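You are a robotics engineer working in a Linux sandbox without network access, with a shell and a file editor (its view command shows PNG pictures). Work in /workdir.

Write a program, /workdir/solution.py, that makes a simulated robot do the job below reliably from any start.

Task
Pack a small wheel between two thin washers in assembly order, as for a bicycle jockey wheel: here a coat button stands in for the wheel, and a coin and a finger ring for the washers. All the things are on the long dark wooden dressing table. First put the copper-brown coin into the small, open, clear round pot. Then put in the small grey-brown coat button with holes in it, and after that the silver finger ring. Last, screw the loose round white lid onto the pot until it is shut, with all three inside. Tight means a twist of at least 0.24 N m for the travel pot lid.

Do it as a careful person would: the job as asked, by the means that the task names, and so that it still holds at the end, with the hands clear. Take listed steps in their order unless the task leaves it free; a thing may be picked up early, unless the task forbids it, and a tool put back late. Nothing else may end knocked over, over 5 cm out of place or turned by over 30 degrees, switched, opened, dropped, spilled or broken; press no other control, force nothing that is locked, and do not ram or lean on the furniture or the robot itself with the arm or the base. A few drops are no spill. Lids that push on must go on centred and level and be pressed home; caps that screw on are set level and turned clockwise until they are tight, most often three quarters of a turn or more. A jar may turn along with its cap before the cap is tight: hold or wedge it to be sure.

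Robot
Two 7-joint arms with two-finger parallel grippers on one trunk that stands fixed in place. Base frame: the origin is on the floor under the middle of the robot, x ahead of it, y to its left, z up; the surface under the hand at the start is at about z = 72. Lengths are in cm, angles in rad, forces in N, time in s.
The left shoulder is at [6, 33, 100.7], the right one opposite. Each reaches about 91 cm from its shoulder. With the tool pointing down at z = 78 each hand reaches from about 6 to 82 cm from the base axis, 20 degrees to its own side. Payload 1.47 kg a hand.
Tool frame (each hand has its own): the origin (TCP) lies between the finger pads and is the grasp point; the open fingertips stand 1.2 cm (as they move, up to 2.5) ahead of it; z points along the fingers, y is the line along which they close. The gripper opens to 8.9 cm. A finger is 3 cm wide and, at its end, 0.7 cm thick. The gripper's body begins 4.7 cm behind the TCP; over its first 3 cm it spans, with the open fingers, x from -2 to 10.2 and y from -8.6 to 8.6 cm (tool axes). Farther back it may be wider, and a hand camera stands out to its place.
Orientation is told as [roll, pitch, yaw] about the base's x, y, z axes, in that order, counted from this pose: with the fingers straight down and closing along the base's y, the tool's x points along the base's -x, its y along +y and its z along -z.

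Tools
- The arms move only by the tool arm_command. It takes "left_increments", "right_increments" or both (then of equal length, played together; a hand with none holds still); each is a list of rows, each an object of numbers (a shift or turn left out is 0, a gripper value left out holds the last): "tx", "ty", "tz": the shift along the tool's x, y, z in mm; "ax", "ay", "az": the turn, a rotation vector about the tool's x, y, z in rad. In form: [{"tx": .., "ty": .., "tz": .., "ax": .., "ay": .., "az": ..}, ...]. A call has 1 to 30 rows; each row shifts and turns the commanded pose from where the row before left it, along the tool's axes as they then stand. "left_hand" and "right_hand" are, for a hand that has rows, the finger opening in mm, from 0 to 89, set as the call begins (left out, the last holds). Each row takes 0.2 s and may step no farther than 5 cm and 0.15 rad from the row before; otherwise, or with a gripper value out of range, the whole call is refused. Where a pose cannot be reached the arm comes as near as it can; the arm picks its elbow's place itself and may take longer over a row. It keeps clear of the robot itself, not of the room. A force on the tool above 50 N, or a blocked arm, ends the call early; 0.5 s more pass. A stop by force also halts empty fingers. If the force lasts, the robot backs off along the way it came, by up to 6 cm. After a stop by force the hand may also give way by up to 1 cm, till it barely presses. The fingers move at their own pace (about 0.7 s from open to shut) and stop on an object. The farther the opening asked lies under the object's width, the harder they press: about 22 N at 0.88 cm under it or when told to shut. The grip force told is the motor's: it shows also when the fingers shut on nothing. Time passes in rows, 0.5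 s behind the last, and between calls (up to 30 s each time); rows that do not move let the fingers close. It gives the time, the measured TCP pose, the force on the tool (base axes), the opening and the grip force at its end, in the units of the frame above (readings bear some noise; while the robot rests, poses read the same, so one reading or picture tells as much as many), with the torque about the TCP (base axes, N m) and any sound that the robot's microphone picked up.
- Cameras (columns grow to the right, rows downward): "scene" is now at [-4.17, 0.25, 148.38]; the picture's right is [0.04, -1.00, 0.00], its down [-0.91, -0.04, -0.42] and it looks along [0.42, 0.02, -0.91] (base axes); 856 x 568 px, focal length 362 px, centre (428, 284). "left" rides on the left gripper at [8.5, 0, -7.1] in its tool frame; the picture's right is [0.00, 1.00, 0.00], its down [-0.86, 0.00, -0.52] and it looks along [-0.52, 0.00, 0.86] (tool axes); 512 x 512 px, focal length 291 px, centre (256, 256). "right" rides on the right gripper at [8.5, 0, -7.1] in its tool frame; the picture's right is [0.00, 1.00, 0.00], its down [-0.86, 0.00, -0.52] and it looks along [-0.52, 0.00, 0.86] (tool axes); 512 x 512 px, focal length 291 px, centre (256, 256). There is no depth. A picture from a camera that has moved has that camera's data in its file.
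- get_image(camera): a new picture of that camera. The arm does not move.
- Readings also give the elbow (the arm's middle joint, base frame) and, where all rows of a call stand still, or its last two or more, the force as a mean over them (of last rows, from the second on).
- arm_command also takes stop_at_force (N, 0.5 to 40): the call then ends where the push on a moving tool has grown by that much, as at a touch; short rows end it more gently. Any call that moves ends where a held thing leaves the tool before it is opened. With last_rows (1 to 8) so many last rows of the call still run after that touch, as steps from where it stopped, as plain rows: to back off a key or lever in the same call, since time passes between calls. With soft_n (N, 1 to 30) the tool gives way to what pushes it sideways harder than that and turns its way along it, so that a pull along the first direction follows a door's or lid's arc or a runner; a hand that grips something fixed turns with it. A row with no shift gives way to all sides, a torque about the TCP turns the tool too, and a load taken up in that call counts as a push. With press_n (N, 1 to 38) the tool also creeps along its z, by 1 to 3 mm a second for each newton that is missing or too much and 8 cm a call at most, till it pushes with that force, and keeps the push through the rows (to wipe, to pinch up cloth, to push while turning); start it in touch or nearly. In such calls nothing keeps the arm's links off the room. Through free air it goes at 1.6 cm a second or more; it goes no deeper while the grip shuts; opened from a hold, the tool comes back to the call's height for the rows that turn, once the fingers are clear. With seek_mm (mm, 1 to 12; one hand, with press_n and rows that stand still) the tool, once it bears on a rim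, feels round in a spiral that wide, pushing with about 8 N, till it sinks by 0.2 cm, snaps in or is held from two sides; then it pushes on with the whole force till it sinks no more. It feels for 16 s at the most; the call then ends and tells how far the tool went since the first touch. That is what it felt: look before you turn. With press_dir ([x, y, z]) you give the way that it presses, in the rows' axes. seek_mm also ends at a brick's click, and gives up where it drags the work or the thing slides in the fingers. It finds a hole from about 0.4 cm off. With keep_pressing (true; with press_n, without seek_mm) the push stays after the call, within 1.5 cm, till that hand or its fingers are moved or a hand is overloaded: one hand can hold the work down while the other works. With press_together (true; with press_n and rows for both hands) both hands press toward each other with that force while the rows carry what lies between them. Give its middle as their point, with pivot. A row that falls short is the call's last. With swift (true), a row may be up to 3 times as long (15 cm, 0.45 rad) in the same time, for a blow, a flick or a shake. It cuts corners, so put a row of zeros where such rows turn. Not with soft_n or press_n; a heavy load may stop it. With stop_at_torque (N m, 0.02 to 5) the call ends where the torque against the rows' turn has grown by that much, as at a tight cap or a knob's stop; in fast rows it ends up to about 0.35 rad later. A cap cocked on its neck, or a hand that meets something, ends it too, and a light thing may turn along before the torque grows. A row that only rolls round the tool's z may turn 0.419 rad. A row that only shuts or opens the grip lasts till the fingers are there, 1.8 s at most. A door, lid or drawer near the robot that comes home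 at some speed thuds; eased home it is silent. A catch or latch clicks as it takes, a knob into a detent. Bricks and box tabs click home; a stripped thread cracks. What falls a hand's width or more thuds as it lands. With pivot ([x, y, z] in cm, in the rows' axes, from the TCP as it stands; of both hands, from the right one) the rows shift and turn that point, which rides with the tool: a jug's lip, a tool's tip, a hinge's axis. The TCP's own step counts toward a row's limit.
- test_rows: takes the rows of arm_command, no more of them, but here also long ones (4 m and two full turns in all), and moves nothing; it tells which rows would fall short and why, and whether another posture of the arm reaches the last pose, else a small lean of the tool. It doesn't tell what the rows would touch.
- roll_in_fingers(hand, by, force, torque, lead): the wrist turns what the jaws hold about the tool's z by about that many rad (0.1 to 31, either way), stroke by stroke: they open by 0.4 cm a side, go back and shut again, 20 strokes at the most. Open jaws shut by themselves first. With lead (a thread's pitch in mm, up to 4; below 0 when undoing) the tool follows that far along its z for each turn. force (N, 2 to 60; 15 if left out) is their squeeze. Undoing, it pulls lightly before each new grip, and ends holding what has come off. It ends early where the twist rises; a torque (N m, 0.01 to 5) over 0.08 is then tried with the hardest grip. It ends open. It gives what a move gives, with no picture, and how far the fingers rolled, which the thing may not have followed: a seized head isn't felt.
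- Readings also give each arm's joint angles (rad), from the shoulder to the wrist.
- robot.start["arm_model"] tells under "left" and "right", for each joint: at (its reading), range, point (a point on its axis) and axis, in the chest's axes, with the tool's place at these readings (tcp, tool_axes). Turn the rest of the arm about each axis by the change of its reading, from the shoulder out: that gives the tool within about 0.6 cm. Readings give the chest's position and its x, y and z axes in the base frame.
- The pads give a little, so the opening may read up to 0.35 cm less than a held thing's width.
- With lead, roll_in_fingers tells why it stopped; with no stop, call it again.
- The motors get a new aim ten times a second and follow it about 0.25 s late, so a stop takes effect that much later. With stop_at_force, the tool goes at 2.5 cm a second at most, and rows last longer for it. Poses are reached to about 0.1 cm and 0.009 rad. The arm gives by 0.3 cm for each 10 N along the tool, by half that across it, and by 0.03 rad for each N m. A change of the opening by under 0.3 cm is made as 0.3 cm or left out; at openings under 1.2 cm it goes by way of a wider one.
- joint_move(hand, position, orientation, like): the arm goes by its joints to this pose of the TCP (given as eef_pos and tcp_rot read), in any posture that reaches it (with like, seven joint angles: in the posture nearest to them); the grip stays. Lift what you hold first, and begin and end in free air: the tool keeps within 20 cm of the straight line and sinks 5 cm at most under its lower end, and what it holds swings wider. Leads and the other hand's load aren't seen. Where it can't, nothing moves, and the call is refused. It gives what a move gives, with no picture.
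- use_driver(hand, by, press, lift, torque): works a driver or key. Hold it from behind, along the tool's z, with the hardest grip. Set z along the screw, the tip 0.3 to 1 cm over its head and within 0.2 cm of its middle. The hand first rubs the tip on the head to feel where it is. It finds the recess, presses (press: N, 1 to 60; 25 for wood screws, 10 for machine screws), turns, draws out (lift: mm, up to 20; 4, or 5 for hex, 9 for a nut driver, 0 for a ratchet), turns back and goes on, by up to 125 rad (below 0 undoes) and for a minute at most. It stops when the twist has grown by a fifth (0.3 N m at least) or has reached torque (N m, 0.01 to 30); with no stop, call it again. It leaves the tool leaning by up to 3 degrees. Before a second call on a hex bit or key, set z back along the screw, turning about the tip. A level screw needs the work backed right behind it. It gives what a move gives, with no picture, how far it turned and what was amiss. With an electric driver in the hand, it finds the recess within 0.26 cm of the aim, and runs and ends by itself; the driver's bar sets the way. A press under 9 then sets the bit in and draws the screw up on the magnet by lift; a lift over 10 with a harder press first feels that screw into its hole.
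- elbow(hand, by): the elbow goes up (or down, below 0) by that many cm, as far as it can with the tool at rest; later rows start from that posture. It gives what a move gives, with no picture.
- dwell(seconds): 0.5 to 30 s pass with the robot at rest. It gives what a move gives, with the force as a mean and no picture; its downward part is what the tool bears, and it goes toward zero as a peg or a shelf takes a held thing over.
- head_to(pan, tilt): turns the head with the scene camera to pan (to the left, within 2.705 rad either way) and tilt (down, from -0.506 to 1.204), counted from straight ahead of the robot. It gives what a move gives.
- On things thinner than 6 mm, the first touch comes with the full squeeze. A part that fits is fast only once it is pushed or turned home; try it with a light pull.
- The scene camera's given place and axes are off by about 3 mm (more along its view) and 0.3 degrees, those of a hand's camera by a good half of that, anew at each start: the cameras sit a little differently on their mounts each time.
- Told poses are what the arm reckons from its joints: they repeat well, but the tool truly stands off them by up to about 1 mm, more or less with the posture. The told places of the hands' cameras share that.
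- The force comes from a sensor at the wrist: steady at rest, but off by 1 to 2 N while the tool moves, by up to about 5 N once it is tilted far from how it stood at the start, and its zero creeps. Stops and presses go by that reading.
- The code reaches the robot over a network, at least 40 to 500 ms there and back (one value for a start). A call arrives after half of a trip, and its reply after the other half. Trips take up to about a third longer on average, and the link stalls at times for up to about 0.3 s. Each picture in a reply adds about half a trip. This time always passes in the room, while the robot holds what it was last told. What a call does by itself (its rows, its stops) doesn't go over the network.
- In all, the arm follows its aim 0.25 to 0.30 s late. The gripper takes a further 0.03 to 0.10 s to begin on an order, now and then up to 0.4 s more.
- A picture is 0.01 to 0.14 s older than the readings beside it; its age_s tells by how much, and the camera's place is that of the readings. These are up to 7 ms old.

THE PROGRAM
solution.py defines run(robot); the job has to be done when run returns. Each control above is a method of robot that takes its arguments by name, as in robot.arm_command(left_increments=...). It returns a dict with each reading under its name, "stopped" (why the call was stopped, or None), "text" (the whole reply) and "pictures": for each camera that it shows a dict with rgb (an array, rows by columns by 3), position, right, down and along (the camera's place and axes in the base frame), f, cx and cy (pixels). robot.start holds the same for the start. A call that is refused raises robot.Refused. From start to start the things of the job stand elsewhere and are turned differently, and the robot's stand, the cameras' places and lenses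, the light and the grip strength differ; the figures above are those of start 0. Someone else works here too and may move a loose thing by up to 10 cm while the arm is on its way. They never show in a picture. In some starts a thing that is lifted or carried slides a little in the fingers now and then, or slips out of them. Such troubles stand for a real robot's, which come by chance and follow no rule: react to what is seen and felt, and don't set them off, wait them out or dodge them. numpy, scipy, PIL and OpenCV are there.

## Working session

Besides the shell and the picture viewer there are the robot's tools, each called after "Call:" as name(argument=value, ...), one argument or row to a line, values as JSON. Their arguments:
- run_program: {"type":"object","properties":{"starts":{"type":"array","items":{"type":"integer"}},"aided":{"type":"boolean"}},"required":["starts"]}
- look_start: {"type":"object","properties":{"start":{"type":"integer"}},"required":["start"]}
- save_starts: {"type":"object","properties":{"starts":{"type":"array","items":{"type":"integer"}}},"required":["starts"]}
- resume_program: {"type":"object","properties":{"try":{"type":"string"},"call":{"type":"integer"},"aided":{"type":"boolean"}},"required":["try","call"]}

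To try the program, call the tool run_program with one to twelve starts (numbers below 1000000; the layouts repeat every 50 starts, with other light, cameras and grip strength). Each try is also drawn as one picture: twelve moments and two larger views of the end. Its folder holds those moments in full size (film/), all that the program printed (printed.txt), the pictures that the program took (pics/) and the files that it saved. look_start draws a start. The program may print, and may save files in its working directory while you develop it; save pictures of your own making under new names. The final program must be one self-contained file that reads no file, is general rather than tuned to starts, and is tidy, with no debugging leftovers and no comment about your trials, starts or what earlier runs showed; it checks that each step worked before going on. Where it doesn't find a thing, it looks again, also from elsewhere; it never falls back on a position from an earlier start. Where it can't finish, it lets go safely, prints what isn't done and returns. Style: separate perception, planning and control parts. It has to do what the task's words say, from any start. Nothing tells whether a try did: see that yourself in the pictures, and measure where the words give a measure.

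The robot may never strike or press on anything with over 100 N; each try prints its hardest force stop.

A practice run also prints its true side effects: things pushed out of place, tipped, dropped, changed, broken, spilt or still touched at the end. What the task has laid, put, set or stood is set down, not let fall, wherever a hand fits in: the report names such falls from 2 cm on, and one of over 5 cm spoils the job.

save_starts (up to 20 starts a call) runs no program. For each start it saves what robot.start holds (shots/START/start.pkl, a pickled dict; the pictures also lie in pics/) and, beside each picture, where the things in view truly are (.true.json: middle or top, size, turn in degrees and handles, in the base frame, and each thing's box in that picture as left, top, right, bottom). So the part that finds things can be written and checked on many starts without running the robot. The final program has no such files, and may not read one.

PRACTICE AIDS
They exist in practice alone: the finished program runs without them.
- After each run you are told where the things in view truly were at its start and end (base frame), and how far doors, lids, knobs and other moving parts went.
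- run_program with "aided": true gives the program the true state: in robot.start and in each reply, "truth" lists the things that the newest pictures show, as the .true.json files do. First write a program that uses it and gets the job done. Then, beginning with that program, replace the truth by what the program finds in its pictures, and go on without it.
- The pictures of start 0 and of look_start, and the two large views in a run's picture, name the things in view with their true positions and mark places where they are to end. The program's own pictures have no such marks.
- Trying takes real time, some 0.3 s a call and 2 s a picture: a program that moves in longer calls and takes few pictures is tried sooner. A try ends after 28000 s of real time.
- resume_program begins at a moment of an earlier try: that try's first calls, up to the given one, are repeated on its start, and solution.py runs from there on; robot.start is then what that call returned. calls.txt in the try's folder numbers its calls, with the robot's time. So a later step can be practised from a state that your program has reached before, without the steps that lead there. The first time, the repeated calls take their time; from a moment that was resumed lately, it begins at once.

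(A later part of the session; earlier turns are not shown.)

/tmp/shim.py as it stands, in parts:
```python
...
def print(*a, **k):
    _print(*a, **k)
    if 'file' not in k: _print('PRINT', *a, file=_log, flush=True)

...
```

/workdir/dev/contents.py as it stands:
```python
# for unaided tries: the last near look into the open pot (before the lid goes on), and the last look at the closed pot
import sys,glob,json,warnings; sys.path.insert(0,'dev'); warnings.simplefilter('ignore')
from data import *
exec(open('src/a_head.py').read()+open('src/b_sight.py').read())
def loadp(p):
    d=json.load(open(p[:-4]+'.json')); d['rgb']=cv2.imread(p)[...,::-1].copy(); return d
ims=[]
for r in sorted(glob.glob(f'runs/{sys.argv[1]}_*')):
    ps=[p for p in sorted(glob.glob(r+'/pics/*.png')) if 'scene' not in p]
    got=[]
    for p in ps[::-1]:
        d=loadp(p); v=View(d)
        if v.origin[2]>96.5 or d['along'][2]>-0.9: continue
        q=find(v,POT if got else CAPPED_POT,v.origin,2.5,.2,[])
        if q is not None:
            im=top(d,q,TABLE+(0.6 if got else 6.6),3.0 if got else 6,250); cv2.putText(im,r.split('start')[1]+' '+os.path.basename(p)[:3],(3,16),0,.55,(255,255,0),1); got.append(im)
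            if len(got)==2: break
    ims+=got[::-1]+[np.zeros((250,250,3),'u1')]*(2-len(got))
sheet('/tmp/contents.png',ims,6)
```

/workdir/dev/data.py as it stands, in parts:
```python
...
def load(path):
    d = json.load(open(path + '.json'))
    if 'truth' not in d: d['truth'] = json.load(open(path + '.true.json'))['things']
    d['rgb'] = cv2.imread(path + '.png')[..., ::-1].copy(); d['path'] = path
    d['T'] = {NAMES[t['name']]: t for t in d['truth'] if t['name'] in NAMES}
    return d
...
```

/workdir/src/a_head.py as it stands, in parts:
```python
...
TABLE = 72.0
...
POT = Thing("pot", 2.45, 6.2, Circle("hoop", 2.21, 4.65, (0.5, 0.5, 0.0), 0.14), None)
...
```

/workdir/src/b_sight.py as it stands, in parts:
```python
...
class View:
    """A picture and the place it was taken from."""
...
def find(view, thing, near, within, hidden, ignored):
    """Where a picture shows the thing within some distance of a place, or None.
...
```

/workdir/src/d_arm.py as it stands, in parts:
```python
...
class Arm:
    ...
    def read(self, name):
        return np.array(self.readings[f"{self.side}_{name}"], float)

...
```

Call:
run_program(
  starts=[221,81,134,328],
)

```text
start 221: the program ran to its end; ended at 298 s after 223 calls; force stops 0; side effects: none; picture: runs/035_start221/film.png
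truly, at the start (base frame, cm): coin middle [58.7, 25.0, 72.1], turned -152.0 degrees; travel pot middle [69.8, 26.9, 75.1], turned 83.0 degrees; coat button middle [58.4, -0.6, 72.2], turned -148.0 degrees; finger ring middle [58.6, -13.8, 72.1], turned 63.0 degrees; travel pot lid middle [65.0, -3.0, 72.7], turned -90.0 degrees; toner cap middle [78.8, -16.6, 84.4], turned -40.0 degrees; coral lip tint cap middle [80.0, -8.7, 80.4], turned -78.0 degrees; toner bottle middle [78.8, -16.6, 79.0], turned -40.0 degrees; coral lip tint middle [80.0, -8.7, 75.8], turned -78.0 degrees; sun cream tube middle [81.2, -13.1, 77.9], turned 105.0 degrees; powder brush middle [77.3, 8.3, 73.2], turned -32.0 degrees; serum cap middle [85.7, -9.3, 81.0], turned -160.0 degrees
truly, at the end (base frame, cm): travel pot middle [70.0, 26.3, 75.1], turned 73.0 degrees; travel pot lid middle [70.0, 26.3, 77.8], turned -2.0 degrees; baby shoe middle [59.1, -66.2, 77.4]; cotton pad box middle [69.2, -59.9, 77.5], turned -90.0 degrees; television power button middle [73.1, -53.0, 75.9], slid to -0.0 (shut 0.0, open 0.2); plastic basket middle [56.0, -71.7, 77.4], turned -103.0 degrees; cloudy pouch middle [80.0, -42.5, 72.6]; toner cap middle [78.8, -16.6, 84.4], turned -40.0 degrees; powder compact lid middle [81.4, -28.7, 73.9], turned to -0.0 degrees (shut 0.0, open 110.0); eye cream jar lid middle [80.6, -21.3, 76.2], turned -90.0 degrees; emery board middle [83.2, -33.9, 72.5], turned 0.0 degrees; toner bottle middle [78.8, -16.6, 79.0], turned -40.0 degrees; eye cream jar middle [80.6, -21.3, 74.5], turned -90.0 degrees; hair dryer middle [90.8, 34.3, 75.4], turned 90.0 degrees
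truly, parts that move: television power button slides from 0 (shut) to 2 (open) mm: -0 at the start, -0 to -0 on the way, -0 at the end; powder compact lid turns from 0 (shut) to 110 (open) degrees: -0 at the start, -0 to -0 on the way, -0 at the end; top chest drawer slides from 0 (shut) to 328 (open) mm: 0 at the start, 0 to 0 on the way, 0 at the end; hair dryer switch slides from 0 (shut) to 14 (open) mm: -0 at the start, -0 to -0 on the way, -0 at the end; channel up button slides from 0 (shut) to 2 (open) mm: -0 at the start, -0 to -0 on the way, -0 at the end; middle chest drawer slides from 0 (shut) to 328 (open) mm: 0 at the start, 0 to 0 on the way, 0 at the end; channel down button slides from 0 (shut) to 2 (open) mm: -0 at the start, -0 to -0 on the way, -0 at the end
The coin is in the pot.
The button is in the pot.
Setback in the step 'put the ring into the pot': the fingers did not get down to the table beside the ring
The ring is in the pot.
The lid is on: it went round by 250 degrees and took 0.41 N m.
The job is done.

start 81: the program ran to its end; ended at 435 s after 310 calls; force stops 0; side effects: none; picture: runs/035_start81/film.png
truly, at the start (base frame, cm): coin middle [53.6, 14.6, 72.1], turned 22.0 degrees; travel pot middle [57.2, 21.0, 75.1], turned -157.0 degrees; coat button middle [50.4, -8.3, 72.2], turned -122.0 degrees; finger ring middle [53.8, -20.4, 72.1], turned 134.0 degrees; travel pot lid middle [60.0, -13.0, 72.7], turned -90.0 degrees; toner cap middle [73.8, -26.6, 84.4], turned -40.0 degrees; coral lip tint cap middle [75.0, -18.7, 80.4], turned -78.0 degrees; toner bottle middle [73.8, -26.6, 79.0], turned -40.0 degrees; powder brush middle [72.3, -1.7, 73.2], turned -32.0 degrees; coral lip tint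 middle [75.0, -18.7, 75.8], turned -78.0 degrees; sun cream tube middle [76.2, -23.1, 77.9], turned 105.0 degrees; serum cap middle [80.7, -19.3, 81.0], turned -160.0 degrees
truly, at the end (base frame, cm): coin middle [57.3, 20.5, 72.5], turned -30.0 degrees; travel pot middle [57.6, 20.9, 75.1], turned -165.0 degrees; travel pot lid middle [57.6, 20.9, 77.8], turned 1.0 degrees; toner cap middle [73.8, -26.6, 84.4], turned -40.0 degrees; toner bottle middle [73.8, -26.6, 79.0], turned -40.0 degrees; eye cream jar lid middle [75.6, -31.3, 76.2], turned -90.0 degrees; powder compact lid middle [76.3, -38.7, 73.9], turned to -0.0 degrees (shut 0.0, open 110.0); television power button middle [68.1, -63.0, 75.9], slid to -0.0 (shut 0.0, open 0.2); eye cream jar middle [75.6, -31.3, 74.5], turned -90.0 degrees; powder compact middle [76.4, -38.7, 72.9], turned -90.0 degrees; cloudy pouch middle [75.0, -52.5, 72.6]; sun cream tube middle [76.2, -23.1, 77.9], turned 105.0 degrees; sponge middle [75.0, 55.0, 73.6]; coral lip tint cap middle [75.0, -18.7, 80.4], turned -78.0 degrees; emery board middle [78.2, -43.9, 72.5], turned 0.0 degrees; cotton pad box middle [64.2, -69.9, 77.5], turned -90.0 degrees
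truly, parts that move: channel down button slides from 0 (shut) to 2 (open) mm: -0 at the start, -0 to -0 on the way, -0 at the end; channel up button slides from 0 (shut) to 2 (open) mm: -0 at the start, -0 to -0 on the way, -0 at the end; standby button slides from 0 (shut) to 2 (open) mm: -0 at the start, -0 to -0 on the way, -0 at the end; powder compact lid turns from 0 (shut) to 110 (open) degrees: -0 at the start, -0 to -0 on the way, -0 at the end; television power button slides from 0 (shut) to 2 (open) mm: -0 at the start, -0 to -0 on the way, -0 at the end; top chest drawer slides from 0 (shut) to 328 (open) mm: 0 at the start, 0 to 0 on the way, 0 at the end; hair dryer switch slides from 0 (shut) to 14 (open) mm: -0 at the start, -0 to -0 on the way, -0 at the end; middle chest drawer slides from 0 (shut) to 328 (open) mm: 0 at the start, 0 to 0 on the way, 0 at the end
Setback in the step 'put the coin into the pot': the left arm did not arrive (stopped in row 9 (left hand): the held thing left the tool)
Setback in the step 'put the coin into the pot': the right arm did not arrive (stopped in row 1 (right hand): the held thing left the tool)
The coin is in the pot.
Setback in the step 'put the button into the pot': the left arm did not arrive (stopped in row 14 (left hand): the held thing left the tool)
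The button is in the pot.
The ring is in the pot.
The lid is on: it went round by 251 degrees and took 0.39 N m.
The job is done.

start 134: the program ran to its end; ended at 280 s after 214 calls; force stops 0; side effects: none; picture: runs/035_start134/film.png
truly, at the start (base frame, cm): coin middle [53.8, 19.9, 72.1], turned -136.0 degrees; travel pot middle [59.1, 26.5, 75.1], turned 8.0 degrees; coat button middle [51.9, -4.1, 72.2], turned -87.0 degrees; finger ring middle [52.0, -17.0, 72.1], turned -90.0 degrees; hair dryer middle [85.8, 29.3, 75.4], turned 90.0 degrees; channel down button middle [77.5, 48.5, 73.7], slid to -0.0 (shut 0.0, open 0.2); television remote middle [79.5, 48.5, 72.8], turned -90.0 degrees; channel up button middle [81.3, 48.5, 73.7], slid to -0.0 (shut 0.0, open 0.2); hair dryer switch middle [87.6, 24.0, 76.9], slid to -0.0 (shut 0.0, open 1.4); travel pot lid middle [60.0, -8.0, 72.7], turned -90.0 degrees; standby button middle [84.8, 48.5, 73.7], slid to -0.0 (shut 0.0, open 0.2); sponge middle [75.0, 60.0, 73.6]; powder brush middle [72.3, 3.3, 73.2], turned -32.0 degrees; toner cap middle [73.8, -21.6, 84.4], turned -40.0 degrees
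truly, at the end (base frame, cm): travel pot middle [67.1, 25.4, 75.1], turned 6.0 degrees; travel pot lid middle [67.1, 25.4, 77.8], turned 9.0 degrees; television power button middle [68.1, -58.0, 75.9], slid to -0.0 (shut 0.0, open 0.2); cotton pad box middle [64.2, -64.9, 77.5], turned -90.0 degrees; toner cap middle [73.8, -21.6, 84.4], turned -40.0 degrees; cloudy pouch middle [75.0, -47.5, 72.6]; powder compact lid middle [76.3, -33.7, 73.9], turned to -0.0 degrees (shut 0.0, open 110.0); eye cream jar lid middle [75.6, -26.3, 76.2], turned -90.0 degrees; toner bottle middle [73.8, -21.6, 79.0], turned -40.0 degrees; powder compact middle [76.4, -33.7, 72.9], turned -90.0 degrees; eye cream jar middle [75.6, -26.3, 74.5], turned -90.0 degrees; channel down button middle [77.5, 48.5, 73.7], slid to -0.0 (shut 0.0, open 0.2); emery board middle [78.2, -38.9, 72.5], turned 0.0 degrees; television remote middle [79.5, 48.5, 72.8], turned -90.0 degrees; baby oil cap middle [82.4, -26.7, 83.7], turned -82.0 degrees; sponge middle [75.0, 60.0, 73.6]
truly, parts that move: channel down button slides from 0 (shut) to 2 (open) mm: -0 at the start, -0 to -0 on the way, -0 at the end; channel up button slides from 0 (shut) to 2 (open) mm: -0 at the start, -0 to -0 on the way, -0 at the end; hair dryer switch slides from 0 (shut) to 14 (open) mm: -0 at the start, -0 to -0 on the way, -0 at the end; standby button slides from 0 (shut) to 2 (open) mm: -0 at the start, -0 to -0 on the way, -0 at the end; television power button slides from 0 (shut) to 2 (open) mm: -0 at the start, -0 to -0 on the way, -0 at the end; powder compact lid turns from 0 (shut) to 110 (open) degrees: -0 at the start, -0 to -0 on the way, -0 at the end; top chest drawer slides from 0 (shut) to 328 (open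) mm: 0 at the start, 0 to 0 on the way, 0 at the end; middle chest drawer slides from 0 (shut) to 328 (open) mm: 0 at the start, 0 to 0 on the way, 0 at the end
Setback in the step 'put the coin into the pot': the pot is 5.5 cm from where it was
Setback in the step 'put the coin into the pot': the pot is 2.5 cm from where it was
The coin is in the pot.
The button is in the pot.
The ring is in the pot.
The lid is on: it went round by 250 degrees and took 0.40 N m.
The job is done.

start 328: the program ran to its end; ended at 334 s after 202 calls; force stops 0; side effects: none; picture: runs/035_start328/film.png
truly, at the start (base frame, cm): coin middle [55.9, 24.5, 72.1], turned 65.0 degrees; travel pot middle [67.9, 23.9, 75.1], turned 118.0 degrees; coat button middle [58.2, -1.8, 72.2], turned 59.0 degrees; finger ring middle [57.0, -12.0, 72.1], turned -90.0 degrees; travel pot lid middle [65.0, -3.0, 72.7], turned -90.0 degrees
truly, at the end (base frame, cm): travel pot middle [68.1, 23.9, 75.1], turned 117.0 degrees; travel pot lid middle [68.1, 23.9, 77.8], turned 9.0 degrees; baby shoe middle [59.1, -66.2, 77.4]; cotton pad box middle [69.2, -59.9, 77.5], turned -90.0 degrees; television power button middle [73.1, -53.0, 75.9], slid to -0.0 (shut 0.0, open 0.2); plastic basket middle [56.0, -71.7, 77.4], turned -103.0 degrees; cloudy pouch middle [80.0, -42.5, 72.6]; toner cap middle [78.8, -16.6, 84.4], turned -40.0 degrees; powder compact lid middle [81.4, -28.7, 73.9], turned to -0.0 degrees (shut 0.0, open 110.0); eye cream jar lid middle [80.6, -21.3, 76.2], turned -90.0 degrees; emery board middle [83.2, -33.9, 72.5], turned 0.0 degrees; toner bottle middle [78.8, -16.6, 79.0], turned -40.0 degrees; eye cream jar middle [80.6, -21.3, 74.5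], turned -90.0 degrees; hair dryer middle [90.8, 34.3, 75.4], turned 90.0 degrees
truly, parts that move: television power button slides from 0 (shut) to 2 (open) mm: -0 at the start, -0 to -0 on the way, -0 at the end; powder compact lid turns from 0 (shut) to 110 (open) degrees: -0 at the start, -0 to -0 on the way, -0 at the end; top chest drawer slides from 0 (shut) to 328 (open) mm: 0 at the start, 0 to 0 on the way, 0 at the end; hair dryer switch slides from 0 (shut) to 14 (open) mm: -0 at the start, -0 to -0 on the way, -0 at the end; middle chest drawer slides from 0 (shut) to 328 (open) mm: 0 at the start, 0 to 0 on the way, 0 at the end; channel down button slides from 0 (shut) to 2 (open) mm: -0 at the start, -0 to -0 on the way, -0 at the end; hair mist bottle button slides from 0 (shut) to 5 (open) mm: -0 at the start, -0 to -0 on the way, -0 at the end
The coin is in the pot.
The button is in the pot.
The ring is in the pot.
The lid is on: it went round by 250 degrees and took 0.40 N m.
The job is done.
```

```bash
cd /workdir && python3 - <<'EOF'
import sys,glob,json,warnings; sys.path.insert(0,'dev'); warnings.simplefilter('ignore')
from data import *
exec(open('src/a_head.py').read()+open('src/b_sight.py').read())
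for run,n in (('035_start134',14),('033_start223',14)):
  for p in sorted(glob.glob(f'runs/{run}/pics/*.png'))[3:n]:
    d=json.load(open(p[:-4]+'.json')); d['rgb']=cv2.imread(p)[...,::-1].copy(); v=View(d)
    q=find(v,POT,v.origin,.78*(v.origin[2]-TABLE),.35,[])
    print(run[4:],os.path.basename(p),'camera',v.origin.round(1),'pot',None if q is None else q.round(1))
EOF
python3 dev/contents.py 035
```

```text
start134 006_right.png camera [ 55.2 -11.6 102.5] pot None
start134 011_left.png camera [ 55.3  13.7 102.4] pot [58.8 26.7]
start134 014_left.png camera [ 59.3  26.5 103. ] pot [58.8 26.5]
start134 017_left.png camera [59.2 26.4 95.3] pot [64.3 25.8]
start134 023_left.png camera [ 64.7  25.7 103. ] pot [66.8 25.5]
start134 027_left.png camera [ 67.2  25.4 103. ] pot [66.7 25.5]
start134 030_left.png camera [67.2 25.4 95.4] pot [66.7 25.5]
start134 034_left.png camera [ 54.   19.7 103. ] pot [66.9 25.6]
start134 037_left.png camera [54.  19.7 92.7] pot [66.9 25.6]
start134 046_left.png camera [61.7 23.9 86.5] pot [66.9 25.3]
start134 050_left.png camera [67.2 25.4 92.3] pot None
start223 006_right.png camera [ 55.3 -11.6 102.5] pot [57.4  9.8]
start223 011_left.png camera [ 55.3  13.7 102.5] pot [57.2  9.7]
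start223 016_right.png camera [ 44.8  -0.8 102.5] pot [57.4  9.9]
start223 021_left.png camera [ 57.4   9.6 103.1] pot [57.1  9.7]
start223 023_left.png camera [57.4  9.7 95.4] pot [57.2  9.7]
start223 028_left.png camera [ 48.9  12.6 103. ] pot [57.1  9.8]
start223 030_left.png camera [48.9 12.7 92.8] pot [57.2  9.8]
start223 040_left.png camera [52.3 12.1 86.6] pot [60.   5.5]
start223 050_left.png camera [ 67.6  21.4 102.4] pot [60.   5.4]
start223 054_left.png camera [ 60.3   5.5 103. ] pot [59.9  5.5]
start223 056_left.png camera [60.2  5.4 95.3] pot [60.   5.5]
```

View /tmp/contents.png

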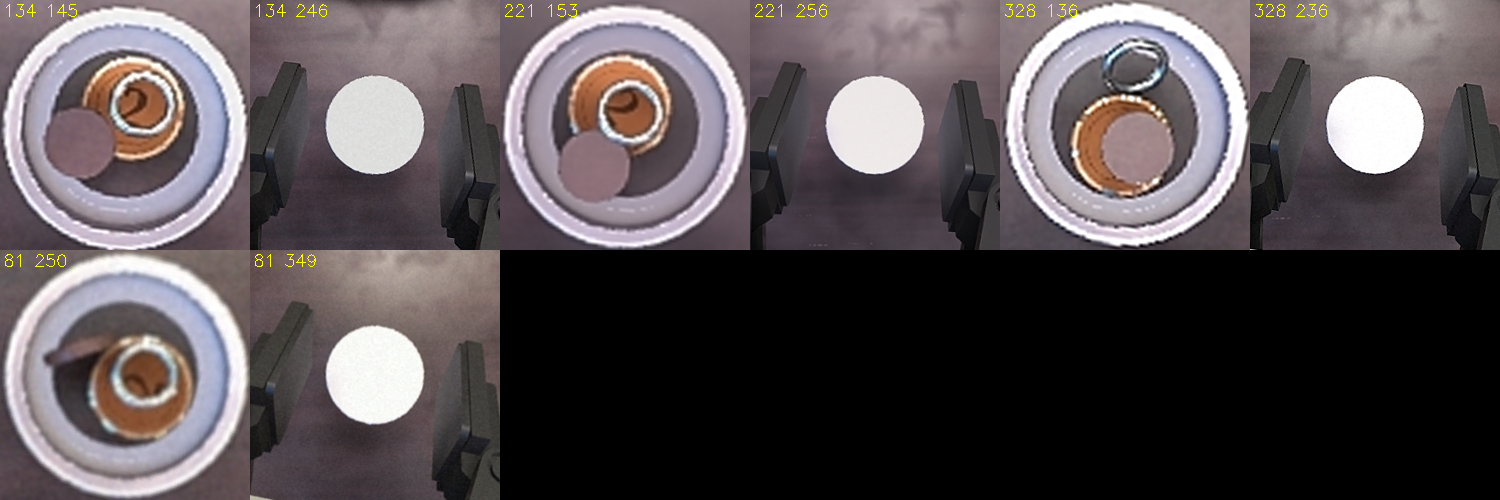

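```bash
cd /workdir && cp solution.py dev/clean_035.py && md5sum solution.py && grep -n "#" solution.py | grep -v "=====\|-----" | cut -c1-150 | sed -n '1,60p'; grep -n -i "open(\|truth\|aided\|imwrite\|pickle\|json\|sleep" solution.py; grep -n "^import\|^from" solution.py
```

```text
e7de8dd64c67e42eebb8fc6a62035cfd  solution.py
15:# The things and the robot
21:# From above each thing shows as a circle, filled ("disc") or not ("hoop"), at some height over its
22:# foot. In a mix of log red, green and blue it is brighter than the table by contrast or more.
23:# The face within the circle is at most so much bluer than the table, so mottled and so far off white.
36:LID_SEATED = TABLE + 5.33  # the lid's lower edge when it rests on the start of the thread
43:DOWNWARD = np.diag([-1.0, 1.0, -1.0])  # the tool's axes at orientation 0
101:# Perception
278:# Planning
281:TRAVEL_HEIGHT = 92.0  # of the TCP; over everything on the table
282:STRAIGHT_DOWN = 0.55  # the pitch at which a hand's camera looks straight down
283:PINCH_PITCH = 0.8  # so that a corner of each finger gets down beside a flat thing
284:HOLD_PITCH = -0.8  # the holding hand leans away from the pot's neck, camera down
285:RING_WALL = 0.985  # a grip this far beside the ring's middle has one finger in its hole
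286:LID_GRIP = 2.83  # from the lid's lower edge up to the TCP
288:MARGIN = 0.3  # the least room between a hand and what it passes
335:    boxes = (((-1.5, inner, 0.6), (1.5, inner + 0.7, 2.5)),  # fingertip
336:             ((-1.5, inner, -2.0), (1.5, inner + 1.25, 0.6)),  # finger
337:             ((-2.0, inner, -4.7), (2.0, inner + 2.8, -2.0)),  # linkage
338:             ((-2.0, 0.0, -8.0), (2.0, inner + 4.2, -4.7)),  # palm
339:             ((-4.5, 0.0, -14.0), (4.5, 5.5, -8.0)),  # body
340:             ((4.0, 0.0, -11.0), (10.2, 2.8, -7.2)))  # camera
525:# Control: one arm
664:# Control: the job
668:HOVER = 7.0  # the last look at a thing is taken this far above the grip
669:STROKE = 0.6  # a wider stroke would bring the turning fingers against the holding ones
679:        self.loose = [POT, LID, *CONTENTS]  # what has not gone into the pot
680:        self.places = {}  # where these are known to stand on the table
681:        self.first_places = {}  # where each was first seen from close by
682:        self.false_leads = []  # things and places at which a closer look did not show them
683:        self.rests = {}  # for a hand that carries a thing, the pose at which it can set it down
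685:        self.delivery = None  # the thing under way: by which hand, the pot's floor before, whether let go over it
686:        self.holder = None  # the arm that has hold of the pot
687:        self.home = None  # where the pot stood before it was first held
890:        slack = 0.7 * thing.height + 0.05 * len(self.tried_pinches)  # grows, as the told height may be off
958:        arm.grip(5.6)  # lets the pot stand up straight, should it have slid in the fingers
1110:                    break  # a push from the side would falsify the twist
5:from collections import namedtuple
6:from functools import cache, partial
7:from itertools import combinations, cycle, product
9:import cv2
10:import numpy as np
11:from scipy import ndimage
12:from scipy.spatial.transform import Rotation
```

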